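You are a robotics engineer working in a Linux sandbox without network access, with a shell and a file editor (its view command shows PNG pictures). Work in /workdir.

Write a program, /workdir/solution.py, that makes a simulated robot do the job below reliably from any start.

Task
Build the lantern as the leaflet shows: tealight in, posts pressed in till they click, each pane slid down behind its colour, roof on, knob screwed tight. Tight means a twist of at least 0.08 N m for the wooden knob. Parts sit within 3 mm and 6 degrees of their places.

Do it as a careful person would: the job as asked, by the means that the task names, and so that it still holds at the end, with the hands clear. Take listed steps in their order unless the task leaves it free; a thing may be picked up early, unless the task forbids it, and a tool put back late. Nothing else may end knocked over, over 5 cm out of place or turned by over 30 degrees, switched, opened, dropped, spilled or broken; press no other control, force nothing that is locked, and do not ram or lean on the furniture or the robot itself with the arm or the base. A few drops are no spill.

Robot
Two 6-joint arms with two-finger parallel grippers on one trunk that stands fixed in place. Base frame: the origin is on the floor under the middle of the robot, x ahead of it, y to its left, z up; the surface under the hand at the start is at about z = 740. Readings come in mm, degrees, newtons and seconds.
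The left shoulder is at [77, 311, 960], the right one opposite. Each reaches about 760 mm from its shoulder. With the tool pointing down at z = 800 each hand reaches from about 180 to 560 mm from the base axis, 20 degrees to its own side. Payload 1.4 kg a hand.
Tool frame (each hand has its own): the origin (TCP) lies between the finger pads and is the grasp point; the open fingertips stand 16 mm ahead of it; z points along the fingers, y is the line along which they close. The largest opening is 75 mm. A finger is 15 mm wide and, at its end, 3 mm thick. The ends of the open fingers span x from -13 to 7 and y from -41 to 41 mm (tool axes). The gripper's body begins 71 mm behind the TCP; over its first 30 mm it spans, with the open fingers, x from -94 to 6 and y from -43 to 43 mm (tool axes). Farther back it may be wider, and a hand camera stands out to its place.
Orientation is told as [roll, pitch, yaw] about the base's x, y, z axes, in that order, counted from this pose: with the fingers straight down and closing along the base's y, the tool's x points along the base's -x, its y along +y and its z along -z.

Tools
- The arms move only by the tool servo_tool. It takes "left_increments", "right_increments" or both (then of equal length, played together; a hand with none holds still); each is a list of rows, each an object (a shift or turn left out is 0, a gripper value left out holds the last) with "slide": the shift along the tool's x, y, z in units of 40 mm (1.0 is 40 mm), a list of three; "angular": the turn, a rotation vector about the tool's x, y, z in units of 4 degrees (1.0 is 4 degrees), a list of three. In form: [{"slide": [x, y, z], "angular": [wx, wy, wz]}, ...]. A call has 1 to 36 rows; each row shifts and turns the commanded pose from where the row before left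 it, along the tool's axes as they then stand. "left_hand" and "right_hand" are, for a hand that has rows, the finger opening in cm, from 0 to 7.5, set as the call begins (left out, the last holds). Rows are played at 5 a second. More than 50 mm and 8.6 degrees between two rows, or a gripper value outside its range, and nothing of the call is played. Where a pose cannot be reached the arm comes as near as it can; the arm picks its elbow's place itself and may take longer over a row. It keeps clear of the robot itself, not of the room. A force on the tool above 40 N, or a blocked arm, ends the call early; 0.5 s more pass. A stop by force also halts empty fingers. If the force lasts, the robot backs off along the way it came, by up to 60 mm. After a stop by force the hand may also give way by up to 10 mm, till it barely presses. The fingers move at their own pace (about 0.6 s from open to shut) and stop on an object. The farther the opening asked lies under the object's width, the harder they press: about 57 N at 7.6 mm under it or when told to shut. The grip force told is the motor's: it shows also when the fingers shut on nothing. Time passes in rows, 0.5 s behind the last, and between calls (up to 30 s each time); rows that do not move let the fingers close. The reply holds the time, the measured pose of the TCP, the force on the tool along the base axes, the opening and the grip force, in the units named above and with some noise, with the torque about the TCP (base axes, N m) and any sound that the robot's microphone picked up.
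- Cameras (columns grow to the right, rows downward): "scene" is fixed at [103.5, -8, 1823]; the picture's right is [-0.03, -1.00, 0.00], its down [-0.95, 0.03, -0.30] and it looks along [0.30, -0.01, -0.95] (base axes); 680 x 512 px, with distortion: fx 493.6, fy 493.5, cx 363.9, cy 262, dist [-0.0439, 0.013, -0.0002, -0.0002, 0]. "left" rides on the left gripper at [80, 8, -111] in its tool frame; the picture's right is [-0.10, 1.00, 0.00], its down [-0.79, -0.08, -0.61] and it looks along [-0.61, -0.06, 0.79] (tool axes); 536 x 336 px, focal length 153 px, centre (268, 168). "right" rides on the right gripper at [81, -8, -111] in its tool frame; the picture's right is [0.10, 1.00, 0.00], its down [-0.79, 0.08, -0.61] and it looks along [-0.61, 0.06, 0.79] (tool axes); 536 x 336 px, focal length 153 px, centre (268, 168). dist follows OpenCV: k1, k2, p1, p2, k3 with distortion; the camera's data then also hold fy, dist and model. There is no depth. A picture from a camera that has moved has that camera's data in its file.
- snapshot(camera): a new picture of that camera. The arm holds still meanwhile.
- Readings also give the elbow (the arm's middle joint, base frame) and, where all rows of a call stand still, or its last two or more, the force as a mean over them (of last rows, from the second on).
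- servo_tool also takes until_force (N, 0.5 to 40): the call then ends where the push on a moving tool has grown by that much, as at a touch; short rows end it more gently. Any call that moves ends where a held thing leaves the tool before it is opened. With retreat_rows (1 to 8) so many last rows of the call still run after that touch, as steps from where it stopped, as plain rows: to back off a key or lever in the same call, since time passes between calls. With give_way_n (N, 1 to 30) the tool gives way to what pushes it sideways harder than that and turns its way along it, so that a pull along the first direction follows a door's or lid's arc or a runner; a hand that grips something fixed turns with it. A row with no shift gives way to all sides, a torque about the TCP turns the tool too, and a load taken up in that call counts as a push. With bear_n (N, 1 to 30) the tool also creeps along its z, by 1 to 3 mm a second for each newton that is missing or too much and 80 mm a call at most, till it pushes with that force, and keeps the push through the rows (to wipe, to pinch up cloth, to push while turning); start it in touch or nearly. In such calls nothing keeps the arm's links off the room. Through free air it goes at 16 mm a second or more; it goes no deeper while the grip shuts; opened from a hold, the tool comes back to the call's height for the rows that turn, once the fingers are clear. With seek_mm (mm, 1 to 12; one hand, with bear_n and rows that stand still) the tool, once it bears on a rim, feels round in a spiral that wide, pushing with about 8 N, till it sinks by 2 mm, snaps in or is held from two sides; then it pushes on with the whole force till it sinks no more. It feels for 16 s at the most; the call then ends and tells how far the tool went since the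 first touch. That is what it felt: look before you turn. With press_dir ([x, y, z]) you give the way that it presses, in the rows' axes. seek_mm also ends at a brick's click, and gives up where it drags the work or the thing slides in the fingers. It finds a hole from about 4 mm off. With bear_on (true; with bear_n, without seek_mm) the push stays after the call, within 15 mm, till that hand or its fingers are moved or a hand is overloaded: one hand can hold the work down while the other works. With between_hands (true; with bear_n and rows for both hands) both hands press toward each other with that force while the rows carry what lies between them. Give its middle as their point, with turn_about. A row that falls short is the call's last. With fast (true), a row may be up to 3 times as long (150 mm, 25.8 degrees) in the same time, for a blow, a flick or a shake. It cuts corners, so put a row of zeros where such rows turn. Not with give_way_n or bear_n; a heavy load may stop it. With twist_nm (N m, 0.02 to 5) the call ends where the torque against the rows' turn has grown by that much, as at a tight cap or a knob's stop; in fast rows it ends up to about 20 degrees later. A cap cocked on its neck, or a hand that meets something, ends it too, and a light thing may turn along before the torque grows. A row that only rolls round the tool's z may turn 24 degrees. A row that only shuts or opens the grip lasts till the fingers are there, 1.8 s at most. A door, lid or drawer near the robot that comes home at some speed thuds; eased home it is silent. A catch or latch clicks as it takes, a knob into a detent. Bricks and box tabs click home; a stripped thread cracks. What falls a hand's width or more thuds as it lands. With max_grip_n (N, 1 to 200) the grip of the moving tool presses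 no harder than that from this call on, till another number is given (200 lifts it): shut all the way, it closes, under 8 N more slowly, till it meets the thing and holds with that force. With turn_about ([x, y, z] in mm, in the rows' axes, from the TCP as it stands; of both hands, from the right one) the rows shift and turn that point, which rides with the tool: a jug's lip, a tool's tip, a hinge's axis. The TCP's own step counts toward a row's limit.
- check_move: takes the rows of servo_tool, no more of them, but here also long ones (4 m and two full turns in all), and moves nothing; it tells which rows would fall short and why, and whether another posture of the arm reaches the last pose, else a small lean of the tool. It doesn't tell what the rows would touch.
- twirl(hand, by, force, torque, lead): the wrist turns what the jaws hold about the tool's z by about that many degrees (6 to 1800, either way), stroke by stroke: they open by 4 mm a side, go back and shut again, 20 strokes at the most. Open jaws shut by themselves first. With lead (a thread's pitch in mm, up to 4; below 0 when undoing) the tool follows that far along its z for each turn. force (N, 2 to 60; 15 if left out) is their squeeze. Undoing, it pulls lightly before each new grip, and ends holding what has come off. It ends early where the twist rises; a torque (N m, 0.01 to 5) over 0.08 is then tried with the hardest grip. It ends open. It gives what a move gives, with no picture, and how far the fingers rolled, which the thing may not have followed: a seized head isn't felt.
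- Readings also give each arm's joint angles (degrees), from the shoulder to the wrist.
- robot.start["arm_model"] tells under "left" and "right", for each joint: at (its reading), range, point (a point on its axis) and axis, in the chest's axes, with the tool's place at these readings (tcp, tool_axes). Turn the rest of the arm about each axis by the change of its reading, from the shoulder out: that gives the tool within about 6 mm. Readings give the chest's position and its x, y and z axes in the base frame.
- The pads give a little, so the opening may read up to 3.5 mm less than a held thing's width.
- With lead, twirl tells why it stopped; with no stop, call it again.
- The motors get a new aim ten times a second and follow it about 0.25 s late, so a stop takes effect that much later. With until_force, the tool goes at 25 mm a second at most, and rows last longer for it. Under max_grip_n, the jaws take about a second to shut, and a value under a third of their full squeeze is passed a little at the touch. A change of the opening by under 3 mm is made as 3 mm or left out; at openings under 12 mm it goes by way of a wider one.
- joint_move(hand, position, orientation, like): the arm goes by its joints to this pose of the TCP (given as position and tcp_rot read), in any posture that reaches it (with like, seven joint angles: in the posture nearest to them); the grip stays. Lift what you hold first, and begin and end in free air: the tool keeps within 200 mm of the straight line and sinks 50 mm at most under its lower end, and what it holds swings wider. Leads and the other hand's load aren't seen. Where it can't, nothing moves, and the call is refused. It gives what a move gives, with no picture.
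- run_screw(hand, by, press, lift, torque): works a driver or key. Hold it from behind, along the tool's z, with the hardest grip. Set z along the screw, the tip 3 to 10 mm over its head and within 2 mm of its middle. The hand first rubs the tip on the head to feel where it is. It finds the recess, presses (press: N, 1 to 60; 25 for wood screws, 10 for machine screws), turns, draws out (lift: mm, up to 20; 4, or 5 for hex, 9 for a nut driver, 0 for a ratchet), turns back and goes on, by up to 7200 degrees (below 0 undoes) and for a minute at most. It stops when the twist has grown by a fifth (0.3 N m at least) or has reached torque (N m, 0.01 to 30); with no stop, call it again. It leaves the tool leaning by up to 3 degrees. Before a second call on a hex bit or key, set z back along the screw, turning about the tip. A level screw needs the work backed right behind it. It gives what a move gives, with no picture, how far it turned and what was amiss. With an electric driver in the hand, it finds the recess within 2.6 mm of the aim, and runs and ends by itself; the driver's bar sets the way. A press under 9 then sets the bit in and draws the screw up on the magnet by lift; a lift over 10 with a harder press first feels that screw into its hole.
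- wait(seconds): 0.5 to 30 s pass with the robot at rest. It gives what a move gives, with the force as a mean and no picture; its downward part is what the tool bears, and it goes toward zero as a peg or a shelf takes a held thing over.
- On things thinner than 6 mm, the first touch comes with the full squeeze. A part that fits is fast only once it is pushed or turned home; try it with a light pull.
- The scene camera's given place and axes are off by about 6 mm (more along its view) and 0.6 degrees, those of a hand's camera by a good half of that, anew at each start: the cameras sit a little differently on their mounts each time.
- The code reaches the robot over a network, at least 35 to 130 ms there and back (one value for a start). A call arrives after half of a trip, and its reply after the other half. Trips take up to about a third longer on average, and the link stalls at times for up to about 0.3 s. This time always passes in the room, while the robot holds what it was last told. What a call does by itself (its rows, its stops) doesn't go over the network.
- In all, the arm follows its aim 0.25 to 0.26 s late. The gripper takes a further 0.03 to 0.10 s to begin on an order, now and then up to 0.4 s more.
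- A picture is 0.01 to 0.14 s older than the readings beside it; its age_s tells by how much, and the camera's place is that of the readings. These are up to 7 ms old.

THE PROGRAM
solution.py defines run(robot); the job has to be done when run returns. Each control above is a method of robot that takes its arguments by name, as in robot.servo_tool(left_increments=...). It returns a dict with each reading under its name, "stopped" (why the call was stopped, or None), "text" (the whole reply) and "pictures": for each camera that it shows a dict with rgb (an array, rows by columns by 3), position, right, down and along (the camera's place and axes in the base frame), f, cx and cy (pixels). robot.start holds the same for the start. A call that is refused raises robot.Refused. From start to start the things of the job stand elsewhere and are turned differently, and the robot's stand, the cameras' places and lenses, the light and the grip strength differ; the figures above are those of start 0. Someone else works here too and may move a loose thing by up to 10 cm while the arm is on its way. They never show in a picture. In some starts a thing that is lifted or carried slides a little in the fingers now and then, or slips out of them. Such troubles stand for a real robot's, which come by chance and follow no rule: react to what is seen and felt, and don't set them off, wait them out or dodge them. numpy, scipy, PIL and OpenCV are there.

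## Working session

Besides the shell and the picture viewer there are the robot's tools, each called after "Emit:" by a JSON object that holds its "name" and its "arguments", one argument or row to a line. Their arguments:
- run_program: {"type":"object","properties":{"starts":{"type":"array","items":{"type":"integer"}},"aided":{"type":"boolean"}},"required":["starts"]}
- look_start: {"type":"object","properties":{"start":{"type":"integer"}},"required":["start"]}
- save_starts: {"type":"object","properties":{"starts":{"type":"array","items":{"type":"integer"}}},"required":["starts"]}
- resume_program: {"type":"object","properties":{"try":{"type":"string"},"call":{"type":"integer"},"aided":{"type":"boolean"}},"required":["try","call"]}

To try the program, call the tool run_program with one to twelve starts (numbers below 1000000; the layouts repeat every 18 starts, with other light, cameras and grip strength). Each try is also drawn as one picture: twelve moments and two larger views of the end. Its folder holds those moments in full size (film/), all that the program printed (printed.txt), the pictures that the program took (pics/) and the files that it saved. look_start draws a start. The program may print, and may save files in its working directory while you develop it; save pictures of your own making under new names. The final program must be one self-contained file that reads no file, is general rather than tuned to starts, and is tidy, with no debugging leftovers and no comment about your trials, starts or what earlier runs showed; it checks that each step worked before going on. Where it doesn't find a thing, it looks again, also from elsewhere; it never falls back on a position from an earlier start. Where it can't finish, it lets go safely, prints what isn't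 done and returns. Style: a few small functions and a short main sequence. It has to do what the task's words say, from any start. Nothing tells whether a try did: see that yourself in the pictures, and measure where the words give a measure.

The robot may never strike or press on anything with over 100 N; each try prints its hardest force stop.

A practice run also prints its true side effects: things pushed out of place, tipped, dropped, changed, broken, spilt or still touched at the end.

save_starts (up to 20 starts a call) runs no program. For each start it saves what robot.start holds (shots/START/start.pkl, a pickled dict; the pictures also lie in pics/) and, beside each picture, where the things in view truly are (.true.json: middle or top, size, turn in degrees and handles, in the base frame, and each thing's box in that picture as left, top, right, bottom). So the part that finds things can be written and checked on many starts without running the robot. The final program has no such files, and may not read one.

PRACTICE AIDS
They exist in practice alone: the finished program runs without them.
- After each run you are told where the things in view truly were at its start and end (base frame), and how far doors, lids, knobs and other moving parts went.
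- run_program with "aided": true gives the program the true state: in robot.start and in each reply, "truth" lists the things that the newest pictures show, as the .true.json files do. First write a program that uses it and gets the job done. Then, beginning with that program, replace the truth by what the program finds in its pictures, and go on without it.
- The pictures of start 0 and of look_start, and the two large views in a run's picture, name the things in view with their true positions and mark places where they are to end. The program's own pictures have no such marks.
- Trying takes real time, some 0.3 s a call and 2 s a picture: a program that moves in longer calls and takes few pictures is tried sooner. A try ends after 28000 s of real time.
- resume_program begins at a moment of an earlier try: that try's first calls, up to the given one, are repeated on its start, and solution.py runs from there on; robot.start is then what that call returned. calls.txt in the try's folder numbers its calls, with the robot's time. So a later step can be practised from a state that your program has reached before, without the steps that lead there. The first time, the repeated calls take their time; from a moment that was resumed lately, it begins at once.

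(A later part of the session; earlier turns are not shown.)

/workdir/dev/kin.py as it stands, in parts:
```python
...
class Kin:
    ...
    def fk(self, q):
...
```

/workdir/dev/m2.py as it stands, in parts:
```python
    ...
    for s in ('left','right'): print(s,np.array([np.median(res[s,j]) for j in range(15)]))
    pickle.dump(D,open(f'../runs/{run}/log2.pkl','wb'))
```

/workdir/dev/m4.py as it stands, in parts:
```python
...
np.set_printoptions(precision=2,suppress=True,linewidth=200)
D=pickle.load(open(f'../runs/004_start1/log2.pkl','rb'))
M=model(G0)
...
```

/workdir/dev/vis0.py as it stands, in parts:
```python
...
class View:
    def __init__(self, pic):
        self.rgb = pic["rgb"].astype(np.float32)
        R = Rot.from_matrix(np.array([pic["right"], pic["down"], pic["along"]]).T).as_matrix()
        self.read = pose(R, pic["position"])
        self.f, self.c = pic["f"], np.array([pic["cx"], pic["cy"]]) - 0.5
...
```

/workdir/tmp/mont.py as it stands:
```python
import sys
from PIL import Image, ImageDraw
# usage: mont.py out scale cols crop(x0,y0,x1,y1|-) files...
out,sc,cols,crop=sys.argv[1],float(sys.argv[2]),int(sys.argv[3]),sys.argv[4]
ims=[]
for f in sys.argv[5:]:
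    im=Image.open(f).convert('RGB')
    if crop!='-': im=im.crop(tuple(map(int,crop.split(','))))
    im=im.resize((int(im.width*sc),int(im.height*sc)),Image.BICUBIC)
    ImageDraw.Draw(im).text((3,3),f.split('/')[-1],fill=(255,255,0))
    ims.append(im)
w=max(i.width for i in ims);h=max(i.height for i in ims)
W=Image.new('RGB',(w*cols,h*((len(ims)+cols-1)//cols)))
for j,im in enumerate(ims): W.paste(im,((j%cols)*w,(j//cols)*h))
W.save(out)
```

View /workdir/tmp/a.png

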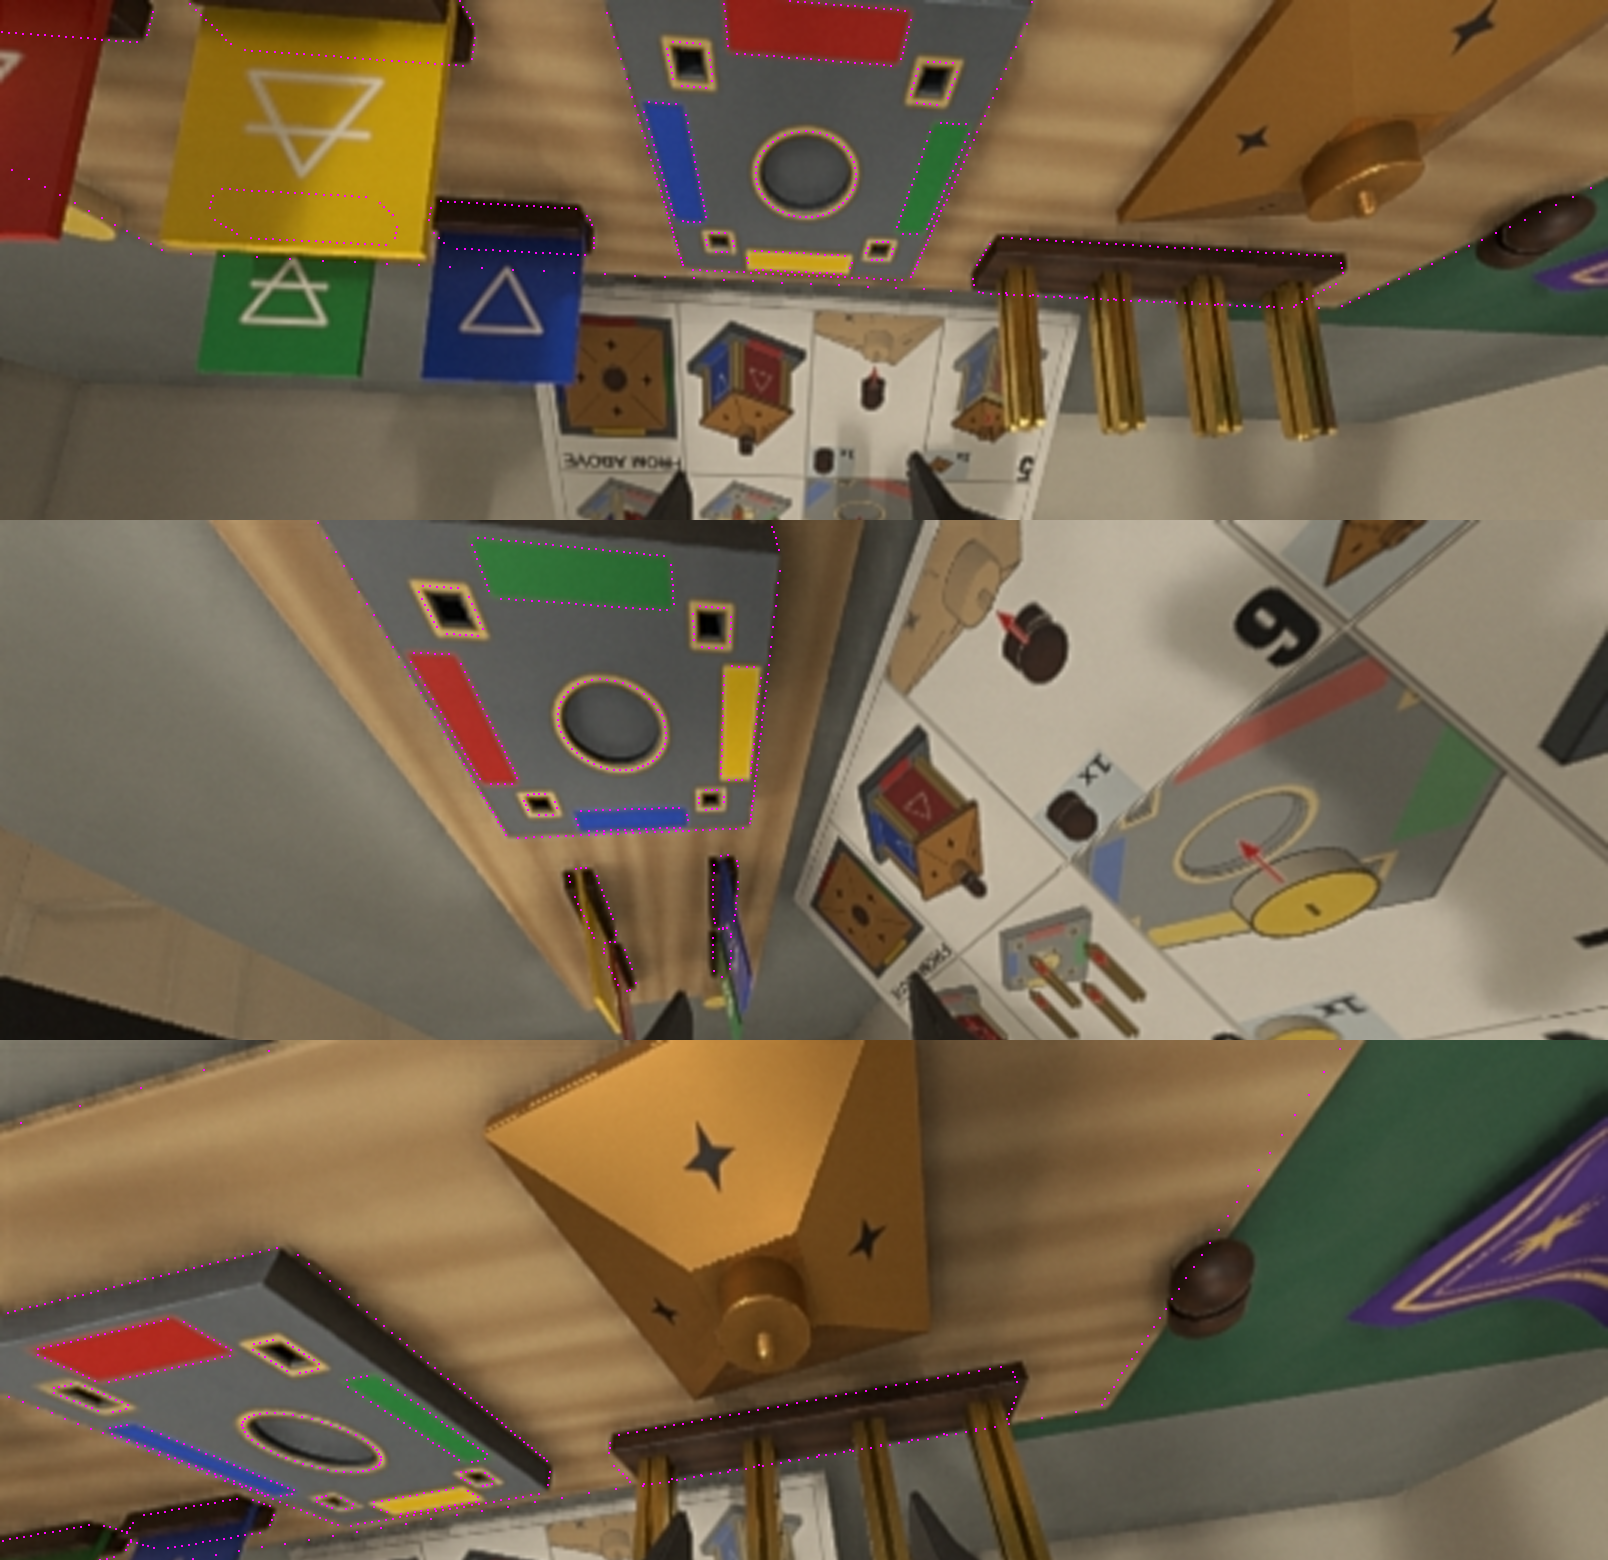

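```bash
cd /workdir/dev && cat > geo.py <<'E'
import cv2
import numpy as np
from scipy.spatial import ConvexHull
from scipy.spatial.transform import Rotation

# ------------------------------------------------------------------ geometry (mm, degrees)

DOWN = np.diag([-1.0, 1.0, -1.0])


def rot(vector):
    return Rotation.from_rotvec(vector, degrees=True).as_matrix()


def rotvec(R):
    return Rotation.from_matrix(R[..., :3, :3]).as_rotvec(degrees=True)


def pose(R=np.eye(3), p=(0, 0, 0)):
    T = np.eye(4)
    T[:3, :3], T[:3, 3] = R, p
    return T


def shift(x=0, y=0, z=0):
    return pose(p=(x, y, z))


def spin(degrees):
    return pose(rot([0, 0, degrees]))


def nudge(x):
    return pose(rot(x[3:6]), x[:3])


def inv(T):
    return pose(T[:3, :3].T, -T[:3, :3].T @ T[:3, 3])


def gap(A, B):
    """Shift and turn from pose A to pose B, along A's axes."""
    D = inv(A) @ B
    return np.r_[D[:3, 3], rotvec(D)]


def apply(T, points):
    return np.asarray(points, float) @ T[:3, :3].T + T[:3, 3]


def norm(v):
    return np.linalg.norm(v, axis=-1)


def unit(v):
    return v / (norm(v)[..., None] + 1e-9)


def tool(yaw, lean, p=(0, 0, 0)):
    """Fingers down, leaned forward about the closing line, then turned about the vertical."""
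    return pose(rot([0, 0, yaw]) @ rot([0, -lean, 0]) @ DOWN, p)


def box(centre, size):
    return np.array([[x, y, z] for x in (-.5, .5) for y in (-.5, .5) for z in (-.5, .5)]) * size + centre


def lathe(*rings, n=24):
    """Points of a round body, given as (radius, height) pairs."""
    a = np.arange(n) * 2 * np.pi / n
    return np.vstack([np.c_[r * np.cos(a), r * np.sin(a), np.full(n, z)] for r, z in rings])

E
cat > vis.py <<'E'

# ------------------------------------------------------------------ shapes and pictures

COLOURS = dict(red=(160, 40, 32), green=(43, 112, 52), blue=(40, 65, 147), yellow=(192, 153, 22),
               slate=(85, 86, 84), inlay=(205, 165, 100), wood=(160, 120, 75), walnut=(52, 34, 25),
               brass=(135, 98, 32), copper=(140, 85, 25), wax=(200, 165, 70), finger=(45, 43, 40))


class Shape:
    """Convex pieces (points, colour, kind) with samples along their edges.

    A "body" shows its outline and hides what is behind it; a "patch" is flat paint,
    a "line" a thin painted line, and a "block" only hides.
    """

    def __init__(self, *pieces, step=3.0):
        self.solids, self.pieces, rows = [], pieces, []
        for index, (points, colour, kind) in enumerate(pieces):
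            if kind in ("patch", "line"):
                flat = np.linalg.svd(points - points.mean(0))[2][2] * 0.005
                points = np.vstack([points + flat, points - flat])
            hull = ConvexHull(points)
            if kind in ("body", "block"):
                self.solids.append(np.unique(hull.equations.round(4), axis=0))
            for face, others in enumerate(hull.neighbors if kind != "block" else []):
                for corner, other in enumerate(others):
                    n1, n2 = hull.equations[[face, other], :3]
                    a, b = points[np.delete(hull.simplices[face], corner)]
                    length = norm(b - a)
                    if face < other and n1 @ n2 < 0.9999 and length > 0.2:
                        n = int(np.ceil(length / min(step * max(1, length / 150), length)))
                        rows += [np.r_[a + (b - a) * (k + .5) / n, (b - a) / n, n1, n2, points.mean(0),
                                       COLOURS[colour], kind == "line", index] for k in range(n)]
        rows = np.array(rows).reshape(-1, 20)
        self.point, self.along, self.n1, self.n2, self.middle, self.colour = np.split(rows[:, :18], 6, axis=1)
        self.line, self.piece = rows[:, 18] > 0, rows[:, 19].astype(int)

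    def hides(self, eye, points, slack=3.0):
        """Which points lie behind this shape, seen from the eye (all in the shape's frame)."""
        hidden = np.zeros(len(points), bool)
        end = 1 - slack / norm(points - eye)
        for planes in self.solids:
            height = planes[:, :3] @ eye + planes[:, 3] + 0.05
            rate = (points - eye) @ planes[:, :3].T + 1e-9
            t = -height / rate
            hidden |= np.where(rate < 0, t, 0).max(1).clip(0) < np.minimum(np.where(rate > 0, t, 1).min(1), end)
        return hidden


def likeness(rgb, colour):
    """1 where a pixel has this material's hue, in light or shade; towards 0 elsewhere."""
    total, wanted = rgb.sum(-1) + 15, np.sum(colour, -1) + 15
    hue = norm((rgb + 5) / total[..., None] - (np.asarray(colour) + 5) / wanted[..., None])
    return 1 / (1 + (hue / 0.055) ** 4 + (np.log(total / wanted) / 0.65) ** 4)


class View:
    """One picture of a hand's camera; T is the camera's pose in the kit's frame."""

    def __init__(self, picture):
        self.rgb = picture["rgb"].astype(np.float32)
        self.light = ((self.rgb / 255 + 0.055) / 1.055) ** 2.4
        self.f, self.centre = picture["f"], np.array([picture["cx"], picture["cy"]]) - 0.5
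        axes = np.array([picture["right"], picture["down"], picture["along"]]).T
        self.read = pose(Rotation.from_matrix(axes).as_matrix(), picture["position"])
        self.T, self.blockers = np.eye(4), []

    def pixels(self, points):
        return points[..., :2] / np.maximum(points[..., 2:], 1.0) * self.f + self.centre

    def sample(self, image, uv):
        flat = uv.reshape(-1, uv.shape[-2], 2).astype(np.float32)
        out = cv2.remap(image, flat[..., 0], flat[..., 1], cv2.INTER_LINEAR, borderMode=cv2.BORDER_REPLICATE)
        return out.reshape(uv.shape[:-1] + image.shape[2:])

    def shows(self, points, but=None):
        """Which points (camera frame) are in the picture and not behind a known thing."""
        uv = self.pixels(points)
        seen = (points[:, 2] > 20) & (uv > 3).all(1) & (uv < np.array(self.rgb.shape[1::-1]) - 4).all(1)
        for owner, shape, T in self.blockers:
            if owner is not but and seen.any():
                back = inv(T)
                seen[seen] = ~shape.hides(back[:3, 3], apply(back, points[seen]))
        return seen

    def outline(self, shape, T, owner=None):
        """The shape's visible outline samples at pose T (camera frame): index, inward normal, weight."""
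        eye = inv(T)[:3, 3]
        ray = shape.point - eye
        index = np.flatnonzero((ray * shape.n1).sum(1) * (ray * shape.n2).sum(1) < 0)
        index = index[self.shows(apply(T, shape.point[index]), owner) & ~shape.hides(eye, shape.point[index])]
        point, along = apply(T, shape.point[index]), shape.along[index] @ T[:3, :3].T
        step = self.pixels(point + along / 2) - self.pixels(point - along / 2)
        normal = unit(step[:, ::-1] * [1, -1])
        inward = self.pixels(point + unit(apply(T, shape.middle[index]) - point)) - self.pixels(point)
        return index, normal * np.sign((normal * inward).sum(1))[:, None], np.minimum(norm(step) / 3, 1)

    def edges(self, uv, normal, colour, line, reach):
        """How far along each normal the piece's edge lies, and how clearly it shows (0 to 1)."""
        s = np.arange(-reach - 2.5, reach + 2.51, 0.5)
        at = uv[:, None] + s[:, None] * normal[:, None]
        light, like = self.sample(self.light, at), likeness(self.sample(self.rgb, at), colour[:, None])
        level = light[:, 4:-4]
        step = norm(light[:, 6:-2] - light[:, 2:-6])
        ridge = (level - (light[:, 7:-1] + light[:, 1:-7]) / 2).sum(2)
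        size = np.where(line[:, None], ridge, step)
        fits = np.where(line[:, None], 1, like[:, 8:] * (1 - 0.8 * like[:, :-8]))
        score = (fits * np.clip(size / (norm(level) + 0.01), 0, 0.5) * np.exp(-.5 * (s[4:-4] / reach) ** 2))[:, 1:-1]
        score *= (size[:, 1:-1] >= size[:, :-2]) & (size[:, 1:-1] >= size[:, 2:])
        k, i = score.argmax(1) + 1, np.arange(len(uv))
        a, b, c = size[i, k - 1], size[i, k], size[i, k + 1]
        offset = s[k + 4] + 0.25 * np.clip((a - c) / np.minimum(a - 2 * b + c, -1e-9), -1, 1)
        return offset, np.clip((score.max(1) - 0.03) / 0.15, 0, 1)


def fit(terms, prior, reaches=(4, 3, 2, 1.5, 1.5), x=None):
    """Move parameters x until the outlines lie on the pictures' edges.

    terms(x) lists (view, shape, pose in the camera, owner); prior is the covariance of x.
    Returns x, its covariance and the share of the outline that was found.
    """
    known = np.linalg.inv(prior)
    x = np.zeros(len(prior)) if x is None else x
    for reach in reaches:
        moved = [terms(x + 0.01 * e) for e in np.eye(len(x))]
        rows = [np.zeros((0, len(x) + 3))]
        for n, (view, shape, T, owner) in enumerate(terms(x)):
            index, normal, weight = view.outline(shape, T, owner)
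            if len(index):
                point = shape.point[index]
                uv = view.pixels(apply(T, point))
                offset, clear = view.edges(uv, normal, shape.colour[index], shape.line[index], reach)
                slope = [((view.pixels(apply(m[n][2], point)) - uv) * normal).sum(1) / 0.01 for m in moved]
                rows.append(np.c_[offset, clear, weight, np.array(slope).T])
        rows = np.vstack(rows)
        (offset, clear, weight), J, dx = rows[:, :3].T, rows[:, 3:], np.zeros(len(x))
        for scale in (2, 1.5, 1, 1, 1, 1):
            w = clear * weight / (1 + ((offset - J @ dx) / (scale * reach / 4.5)) ** 2) / 0.5 ** 2
            information = J.T @ (J * w[:, None]) + known
            dx = np.linalg.solve(information, J.T @ (w * offset) - known @ x)
        x = x + dx
    found = weight * (clear > 0.25) * (np.abs(offset - J @ dx) < 0.8)
    return x, np.linalg.inv(information), found.sum() / (weight.sum() + 3)


def search(view, shape, T, candidates, owner=None, width=2.0):
    """How well each candidate pose (camera frame, turned much like T) has the shape's colours inside its outline."""
    index, normal, weight = view.outline(shape, T, owner)
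    keep = np.flatnonzero(~shape.line[index])
    keep = keep[::1 + len(keep) // 150]
    if not len(keep):
        return np.zeros(len(candidates))
    index, normal, weight = index[keep], normal[keep], weight[keep]
    uv = view.pixels(shape.point[index] @ candidates[:, :3, :3].transpose(0, 2, 1) + candidates[:, None, :3, 3])
    score = np.zeros(len(candidates))
    for colour in np.unique(shape.colour[index], axis=0):
        own = (shape.colour[index] == colour).all(1)
        like = cv2.GaussianBlur(likeness(view.rgb, colour).astype(np.float32), (0, 0), width / 2)
        inside, outside = (view.sample(like, uv[:, own] + side * width * normal[own]) for side in (1, -1))
        score += (inside - outside).clip(0) @ weight[own]
    return score / (weight.sum() + 3)


def grid(*axes):
    return np.stack(np.meshgrid(*axes, indexing="ij"), -1).reshape(-1, len(axes))


def poses(turns, shifts):
    T = np.tile(np.eye(4), (len(turns), 1, 1))
    T[:, :3, :3], T[:, :3, 3] = rot(turns), shifts
    return T

E
cat > dbg.py <<'E'

def canvas(view, sc=3):
    return cv2.resize(view.rgb.clip(0, 255).astype(np.uint8), None, fx=sc, fy=sc, interpolation=cv2.INTER_CUBIC)

def draw(im, view, shape, T, owner=None, col=(255, 0, 255)):
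    sc = im.shape[1] / view.rgb.shape[1]
    index, normal, weight = view.outline(shape, T, owner)
    for u in view.pixels(apply(T, shape.point[index])):
        x, y = np.round((u + .5) * sc - 1).astype(int)
        im[max(y, 0):y + 2, max(x, 0):x + 2] = col
    return im

def wire(im, view, shape, T, col=(0, 255, 255)):
    sc = im.shape[1] / view.rgb.shape[1]
    for pts, _, _ in shape.pieces:
        C = apply(T, pts)
        if C[:, 2].min() > 5:
            h = cv2.convexHull(((view.pixels(C) + .5) * sc - .5).astype(np.float32))
            cv2.polylines(im, [np.round(h * 4).astype(np.int32)], True, col, 1, cv2.LINE_AA, 2)
    return im
E
cat > m5.py <<'E'
import pickle,sys
for f in ('geo','vis','dbg'): exec(open(f+'.py').read())
np.set_printoptions(precision=2,suppress=True,linewidth=200)
G=dict(s=44, fr=14.3, b0=49.3, b1=65, bl=60, ring=22.75, hw=68, rx=68, ry=225, rw=30, rl=220, rz=-4, pw=80, pt=16, pz=-4,p1=57,p2=-43,bx=0,by=0,bw=210,bl2=800,hb=20,paint=0)
def pieces(g):
    M = []
    for k, c in enumerate(("yellow", "green", "red", "blue")):
        R = rot([0, 0, 90 * k])
        M.append((box([(g['b0'] + g['b1']) / 2, 0, g['paint']], [g['b1'] - g['b0'], g['bl'], 0]) @ R.T, c, "patch"))
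        M.append((box([g['s'], g['s'], g['paint']], [g['fr'], g['fr'], 0]) @ R.T, "inlay", "line"))
    M.append((lathe((g['ring'], g['paint']), n=48), "inlay", "line"))
    M.append((box([0, 0, -g['hb']/2], [2 * g['hw'], 2 * g['hw'], g['hb']]), "slate", "body"))
    M.append((box([g['rx'], g['ry'], (g['rz'] - 20) / 2], [g['rw'], g['rl'], g['rz'] + 20]), "walnut", "body"))
    for x, y in ((g['p1'], -160), (g['p1'], -270), (g['p2'], -165), (g['p2'], -275)):
        M.append((box([x, y, (g['pz'] - 20) / 2], [g['pt'], g['pw'], g['pz'] + 20]), "walnut", "body"))
    M.append((box([g['bx'],g['by'],-24.5],[g['bw'],g['bl2'],9]),"wood","body"))
    return M
B=[(box([68,135+60*k,45],[18,18,100]),'brass','block') for k in range(4)]+[(box([x,y,29],[6,80,100]),'red','block') for x,y in ((57, -160), (57, -270), (-43, -165), (-43, -275))]
BL=Shape(*B,(box([-36,220,-10],[130,130,25]),'red','block'))
GR=Shape((box([0,60,60],[100,125,2]),'red','block'))
E=[]
for run in ('004_start1','004_start9'):
    D=pickle.load(open(f'../runs/{run}/log2.pkl','rb'))
    for e in D['log']:
        if e['name'] in('base','parts','w75') and 'T' in e:
            v=View(e['pic']); e['v']=v; e['run']=run; e['B']=D['B']; E.append(e)
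for it in range(3):
    K=Shape(*pieces(G))
    names=[n for n in G if n not in('hw','hb')]
    # sample displacement per parameter: per piece affine map
    P0=pieces(G); dP=[]
    for n in names:
        g=dict(G); g[n]+=0.1; P1=pieces(g); d=np.zeros_like(K.point)
        for j,(a,b) in enumerate(zip(P0,P1)):
            m=a[0].mean(0); A=np.linalg.lstsq(np.c_[a[0]-m,np.ones(len(a[0]))],(b[0]-a[0])/.1,rcond=1e-6)[0]
            s=K.piece==j; d[s]=np.c_[K.point[s]-m,np.ones(s.sum())]@A
        dP.append(d)
    H=np.eye(len(names))*1.;b=np.zeros(len(names)); st=[]; res={}
    for e in E:
        v=e['v']; T=e['T']
        v.blockers=[(0,BL,T),(1,GR,np.eye(4))]
        x,C,q=fit(lambda x:[(v,K,T@nudge(x),None)],np.eye(6)*100,(2.5,2,1.5)); T=e['T']=T@nudge(x); e['C']=C; e['q']=q
        i,N,w=v.outline(K,T); uv=v.pixels(apply(T,K.point[i])); off,cl=v.edges(uv,N,K.colour[i],K.line[i],1.5)
        J=np.array([((v.pixels(apply(T@nudge(d*.01),K.point[i]))-uv)*N).sum(1)/.01 for d in np.eye(6)]).T
        Jg=np.array([((v.pixels(apply(T,K.point[i]+d[i]*.01))-uv)*N).sum(1)/.01 for d in dP]).T
        W=cl*w/(1+(off/.4)**2)
        S=np.linalg.solve(J.T@(J*W[:,None])+np.eye(6)*1e-3,(J*W[:,None]).T)
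        Jg=Jg-J@(S@Jg); o=off-J@(S@off)
        H+=Jg.T@(Jg*W[:,None]); b+=Jg.T@(W*o); st.append((q,np.median(abs(off[cl>.3]))))
        for j in range(16): res.setdefault(j,[]).extend(zip(off[K.piece[i]==j],cl[K.piece[i]==j]))
    d=np.linalg.solve(H,b)
    for n,dd in zip(names,d): G[n]+=dd*1.2
    print({k:round(float(v),2) for k,v in G.items()},np.mean(st,0),np.min(st,0))
print([ (j,round(float(np.mean(np.array(r)[:,1]>.25)),2)) for j,r in res.items()])
for e in E: del e['v']
pickle.dump(E,open('../tmp/E.pkl','wb'))
E
time python3 m5.py
```

```text
{'s': 44.16, 'fr': 13.97, 'b0': 49.25, 'b1': 65.22, 'bl': 60.04, 'ring': 22.81, 'hw': 68.0, 'rx': 67.98, 'ry': 225.31, 'rw': 33.45, 'rl': 219.54, 'rz': -6.04, 'pw': 79.4, 'pt': 16.3, 'pz': -4.17, 'p1': 56.25, 'p2': -43.02, 'bx': 0.04, 'by': 0.02, 'bw': 209.61, 'bl2': 800.37, 'hb': 20.0, 'paint': 0.2} [0.71 0.18] [0.49 0.11]
{'s': 44.17, 'fr': 13.99, 'b0': 49.27, 'b1': 65.28, 'bl': 60.07, 'ring': 22.81, 'hw': 68.0, 'rx': 68.25, 'ry': 225.69, 'rw': 35.14, 'rl': 220.12, 'rz': -7.3, 'pw': 79.29, 'pt': 16.94, 'pz': -4.05, 'p1': 55.44, 'p2': -43.17, 'bx': 0.06, 'by': 0.01, 'bw': 209.6, 'bl2': 800.45, 'hb': 20.0, 'paint': 0.21} [0.75 0.14] [0.53 0.09]
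{'s': 44.18, 'fr': 13.99, 'b0': 49.27, 'b1': 65.3, 'bl': 60.07, 'ring': 22.81, 'hw': 68.0, 'rx': 68.33, 'ry': 225.91, 'rw': 35.51, 'rl': 220.52, 'rz': -7.62, 'pw': 79.39, 'pt': 17.6, 'pz': -4.14, 'p1': 54.88, 'p2': -43.58, 'bx': 0.04, 'by': 0.15, 'bw': 209.6, 'bl2': 800.42, 'hb': 20.0, 'paint': 0.19} [0.76 0.13] [0.55 0.08]
[(0, 0.85), (1, 1.0), (2, 0.78), (3, 1.0), (4, 0.86), (5, 1.0), (6, 0.86), (7, 1.0), (8, 1.0), (9, 0.61), (10, 0.9), (11, 0.56), (12, 0.49), (13, 0.27), (14, 0.2), (15, 0.95)]
real	0m9.722s
user	0m9.161s
sys	0m0.658s
```

```bash
cd /workdir/dev && sed -i 's/^G=dict.*/G=dict(s=44.18, fr=14, b0=49.3, b1=65.3, bl=60, ring=22.8, hw=68, rx=68, ry=225, rw=36, rl=220, rz=-8, pw=80, pt=18, pz=-4,p1=55,p2=-45,bx=0,by=0,bw=210,bl2=800,hb=20,paint=0.2)/' m5.py && python3 m5.py && cat > m6.py <<'E'
import pickle,sys
for f in ('geo','vis','dbg'): exec(open(f+'.py').read())
np.set_printoptions(precision=2,suppress=True,linewidth=200)
from kin import Kin
from scipy.optimize import least_squares
E=pickle.load(open('../tmp/E.pkl','rb'))
for run in ('004_start1','004_start9'):
  st=pickle.load(open(f'../runs/{run}/log2.pkl','rb'))['start']
  for side in ('left','right'):
    K=Kin(st,side)
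    es=[e for e in E if e['run']==run and e['side']==side and e['q']>.5]
    Q=np.array([np.array(e['r'][side+'_joint angles'])[[0,1,3,4,5,6]] for e in es])
    Y=[];JJ=[];RR=[];G=[]
    for e,q in zip(es,Q):
        rd=View(e['pic']).read; C=pose(p=e['B'])@inv(e['T'])
        T,J=K.fk(q)
        Jc=J.copy(); Jc[:3]+=np.radians(np.cross(J[3:].T,rd[:3,3]-T[:3,3])).T
        Y.append(np.r_[C[:3,3]-rd[:3,3],rotvec(C@inv(rd))]); JJ.append(Jc); RR.append(rd[:3,:3])
        # gravity moment of the hand
        com=apply(T,[-40,0,-110]); G.append(J[2]+np.radians(np.cross(J[3:].T,com-T[:3,3]))[:,2])
    Y=np.array(Y);JJ=np.array(JJ);G=np.array(G)
    W=np.array([1,1,1,4,4,4.])
    def solve(kind):
        A=[]
        for J,R,g in zip(JJ,RR,G):
            M=np.zeros((6,6));M[:3,:3]=R;M[3:,3:]=R*.1
            cols=[J*2,M*2,np.eye(6)[:,:3]*.3]
            if kind>=1: cols.append(J*g*.3)
            if kind>=2: cols.append(J*np.tanh(g*5)*.5)
            A.append(np.hstack(cols)*W[:,None])
        A=np.vstack(A); y=(Y*W).ravel()
        x=np.linalg.solve(A.T@A+.3*np.eye(A.shape[1]),A.T@y)
        r=(y-A@x).reshape(-1,6)/W
        return x,r
    print(run,side,len(es))
    for kind in range(3):
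        x,r=solve(kind); print('  ',kind,'rms',r.std(0),'off',x[:6]*2,'mount',x[6:9]*2,x[15:]*.3)
    x,r=solve(0)
    if run.endswith('1'):
      for q,rr,J,g in list(zip(Q,r,JJ,G))[:12]: print('     ',q.round(),rr,np.linalg.solve(J,rr))
E
python3 m6.py
```

```text
{'s': 44.16, 'fr': 13.98, 'b0': 49.25, 'b1': 65.28, 'bl': 60.04, 'ring': 22.81, 'hw': 68.0, 'rx': 68.21, 'ry': 226.0, 'rw': 35.62, 'rl': 220.76, 'rz': -7.7, 'pw': 79.51, 'pt': 19.3, 'pz': -4.29, 'p1': 55.33, 'p2': -45.23, 'bx': -0.05, 'by': 0.52, 'bw': 209.69, 'bl2': 800.07, 'hb': 20.0, 'paint': 0.2} [0.78 0.13] [0.57 0.08]
{'s': 44.16, 'fr': 13.98, 'b0': 49.25, 'b1': 65.28, 'bl': 60.04, 'ring': 22.81, 'hw': 68.0, 'rx': 68.27, 'ry': 226.14, 'rw': 35.64, 'rl': 220.95, 'rz': -7.73, 'pw': 79.36, 'pt': 19.55, 'pz': -4.36, 'p1': 55.37, 'p2': -45.19, 'bx': -0.05, 'by': 0.72, 'bw': 209.64, 'bl2': 800.11, 'hb': 20.0, 'paint': 0.17} [0.78 0.11] [0.59 0.07]
{'s': 44.17, 'fr': 13.98, 'b0': 49.26, 'b1': 65.28, 'bl': 60.04, 'ring': 22.81, 'hw': 68.0, 'rx': 68.28, 'ry': 226.19, 'rw': 35.65, 'rl': 221.02, 'rz': -7.74, 'pw': 79.32, 'pt': 19.61, 'pz': -4.39, 'p1': 55.38, 'p2': -45.18, 'bx': -0.06, 'by': 0.77, 'bw': 209.62, 'bl2': 800.13, 'hb': 20.0, 'paint': 0.16} [0.78 0.11] [0.6  0.07]
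[(0, 0.85), (1, 1.0), (2, 0.78), (3, 1.0), (4, 0.86), (5, 1.0), (6, 0.86), (7, 1.0), (8, 1.0), (9, 0.61), (10, 0.89), (11, 0.56), (12, 0.51), (13, 0.53), (14, 0.5), (15, 0.94)]
004_start1 left 28
   0 rms [0.56 0.79 0.6  0.22 0.14 0.11] off [ 0.61  0.02  0.03 -0.19  0.92 -4.27] mount [ 2.67 -2.24 -6.43] []
   1 rms [0.59 0.8  0.59 0.22 0.13 0.11] off [ 0.61  0.14 -0.22 -0.16  0.93 -4.27] mount [ 2.68 -2.43 -6.27] [ 0.    0.01 -0.04 -0.06 -0.15  0.01]
   2 rms [0.59 0.8  0.59 0.22 0.12 0.1 ] off [ 0.61  0.15 -0.2  -0.14  0.93 -4.27] mount [ 2.69 -2.4  -6.24] [ 0.    0.02 -0.03 -0.02  0.07  0.01  0.   -0.01  0.01 -0.02 -0.06  0.07]
      [ 39.  28.  76.  52. 108.  34.] [-0.4  -0.51  0.2   0.05 -0.   -0.02] [ 0.1   0.03 -0.1   0.11  0.07  0.06]
      [ 40.  32.  63.  64. 113.  43.] [-0.65 -0.72 -0.27  0.1  -0.02  0.09] [ 0.14  0.03 -0.    0.1   0.16  0.2 ]
      [ 24.  31.  78.  41.  68. -18.] [-0.33  0.3   0.56  0.05 -0.16  0.16] [-0.01 -0.2   0.19 -0.14  0.16  0.08]
      [ 44.  26.  92.  30. 120.  49.] [ 0.05 -0.41 -1.16  0.27 -0.01 -0.05] [ 0.1   0.24 -0.13  0.03  0.2  -0.08]
      [ 29.  45.  58.  53.  65. -40.] [ 0.04 -0.47  0.58  0.09 -0.11  0.04] [ 0.07  0.04 -0.17  0.06  0.16  0.05]
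      [ 40.  48.  42.  70. 100.  16.] [0.94 0.76 0.19 0.   0.13 0.05] [-0.17  0.22 -0.41  0.27 -0.12 -0.08]
      [ 38.  32.  79.  42.  94. -14.] [ 0.05 -1.12  0.03  0.08  0.04 -0.07] [ 0.13  0.22 -0.33  0.2   0.06  0.04]
      [ 31.  46.  53.  62.  82. -54.] [ 0.81 -0.13  0.86  0.01  0.1  -0.02] [-0.04  0.35 -0.83  0.57 -0.06 -0.05]
      [ 37.  38.  64.  53.  78. -26.] [ 0.2  -0.34 -0.82  0.19 -0.18  0.04] [ 0.07  0.08  0.11 -0.21  0.28 -0.01]
      [ 43.  34.  63.  59. 110.  47.] [-0.24 -0.24 -1.15  0.17 -0.06  0.1 ] [ 0.07  0.01  0.21 -0.12  0.22  0.09]
      [ 24.  37.  72.  39.  66. -42.] [0.83 0.51 1.13 0.1  0.   0.05] [-0.08  0.18 -0.53  0.43  0.07 -0.08]
      [ 34.  36.  64.  56.  86. -19.] [-0.4  -0.93  0.17  0.   -0.04 -0.1 ] [ 0.15  0.01 -0.05  0.01  0.04  0.03]
004_start1 right 26
   0 rms [0.67 0.97 1.48 0.27 0.22 0.25] off [-0.29 -0.71  1.29 -1.43 -1.62 -0.61] mount [-1.23  0.79  4.88] []
   1 rms [0.65 1.06 1.2  0.26 0.14 0.23] off [-0.28 -2.65  0.7  -1.44 -1.52 -0.57] mount [-1.27 -0.83  5.91] [ 0.   -0.22 -0.08 -0.48 -0.61 -0.05]
   2 rms [0.64 1.06 1.19 0.26 0.14 0.21] off [-0.28 -2.44  0.64 -1.31 -1.52 -0.57] mount [-1.31 -0.86  6.11] [ 0.   -0.22 -0.07 -0.52  0.15 -0.03  0.    0.09 -0.02  0.04 -0.22 -0.28]
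      [ 44.  44.  56.  56. 101.  34.] [-0.23 -0.48 -1.53 -0.    0.1   0.04] [-0.03 -0.12  0.58 -0.39 -0.09 -0.04]
      [34. 20. 91. 29. 88. -6.] [-0.46  0.98  2.04 -0.3  -0.02 -0.01] [ 0.22  0.09 -0.56  0.63  0.35  0.02]
      [ 44.  46.  50.  55. 107.  31.] [-0.3  -0.32 -1.73 -0.04  0.14  0.08] [-0.01 -0.09  0.58 -0.37 -0.1  -0.05]
      [ 40.  24.  97.  21. 113.  30.] [-0.23  0.34 -0.04  0.03  0.11  0.3 ] [ 0.06  0.08 -0.08  0.   -0.22 -0.15]
      [36. 33. 71. 48. 88.  6.] [-1.08  0.92 -0.11 -0.06 -0.2   0.03] [ 0.22 -0.18  0.28 -0.22  0.24  0.09]
      [ 41.  22. 102.  12.  99.  19.] [ 0.97 -1.48  0.84 -0.27  0.13  0.39] [-0.17  0.09 -0.33  0.44 -0.3  -0.49]
      [ 40.  14. 110.   8. 102.   6.] [ 0.35 -0.64  2.11 -0.27  0.15  0.56] [-0.01 -0.03 -0.46  0.68 -0.35 -0.47]
      [37. 35. 74. 42. 90.  7.] [-0.69  0.57  0.12 -0.13 -0.09  0.04] [ 0.15 -0.05  0.05  0.01  0.19  0.02]
      [ 46.  31.  86.  27. 118.  33.] [ 0.11 -0.34 -1.2  -0.14  0.11  0.26] [-0.01  0.16  0.05 -0.15 -0.15 -0.25]
      [ 33.  28.  86.  36.  74. -32.] [-1.09  1.03  1.54 -0.27 -0.32 -0.16] [ 0.28 -0.19  0.01  0.    0.57  0.19]
      [ 31.  53.  37.  68.  85. -36.] [-1.14  0.99  0.53 -0.1  -0.08 -0.11] [ 0.17 -0.16  0.2  -0.08  0.23  0.22]
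      [41. 53. 39. 63. 96. 19.] [-0.39 -0.51 -1.89 -0.05  0.05 -0.1 ] [-0.03 -0.41  1.22 -0.73  0.04  0.06]
004_start9 left 28
   0 rms [0.7  0.98 1.24 0.3  0.21 0.16] off [-0.37 -0.34  1.2  -1.36 -1.2   0.  ] mount [ 0.49 -2.17  0.28] []
   1 rms [0.69 1.02 1.2  0.28 0.16 0.16] off [-0.39 -1.42  0.04 -1.36 -1.23 -0.02] mount [ 0.54 -2.52  0.67] [ 0.   -0.12 -0.25  0.01  0.01 -0.  ]
   2 rms [0.68 1.02 1.19 0.28 0.14 0.16] off [-0.39 -1.3   0.1  -1.43 -1.22 -0.02] mount [ 0.53 -2.4   0.65] [ 0.   -0.12 -0.24  0.16  0.3  -0.    0.    0.05 -0.   -0.11 -0.08 -0.03]
004_start9 right 26
   0 rms [0.65 0.67 0.99 0.24 0.18 0.22] off [ 0.13 -0.2   0.25 -0.28 -0.56 -2.75] mount [ 1.65 -1.57  8.91] []
   1 rms [0.6  0.71 0.72 0.23 0.12 0.19] off [ 0.15 -1.23  0.48 -0.17 -0.48 -2.74] mount [ 1.66 -3.16  9.96] [ 0.   -0.13  0.1  -0.55 -0.79 -0.08]
   2 rms [0.59 0.71 0.71 0.23 0.11 0.17] off [ 0.15 -1.08  0.44 -0.08 -0.48 -2.75] mount [ 1.62 -3.21 10.13] [ 0.   -0.13  0.11 -0.55 -0.03 -0.06  0.    0.04 -0.02 -0.   -0.23 -0.47]
```

```bash
cd /workdir/dev && cat > m7.py <<'E'
import pickle,sys
for f in ('geo','vis','dbg'): exec(open(f+'.py').read())
for run in ('004_start1','004_start9'):
  D=pickle.load(open(f'../runs/{run}/log2.pkl','rb'))
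  for side in ('left','right'):
    ims=[e['pic']['rgb'] for e in D['log'] if e['side']==side and e['name'] in('base','parts')]
    m=np.percentile(np.array(ims).astype(float),85,axis=0)
    cv2.imwrite(f'../tmp/g_{run}_{side}.png',m.astype('u1')[...,::-1])
D=pickle.load(open(f'../runs/004_start9/log2.pkl','rb'))
for e in D['log']:
    if e['name'][0]=='w': cv2.imwrite(f"../tmp/w_{e['side']}_{e['name']}.png",e['pic']['rgb'][...,::-1]); print(e['r'][e['side']+'_grip_width'])
E
python3 m7.py; cd ../tmp; python3 mont.py a.png 3.5 2 148,135,388,300 g_004_start9_left.png g_004_start9_right.png w_left_w16.png w_right_w0.png
```

```text
50.0
30.0
16.0
0.0
75.0
50.0
30.0
16.0
0.0
75.0
```

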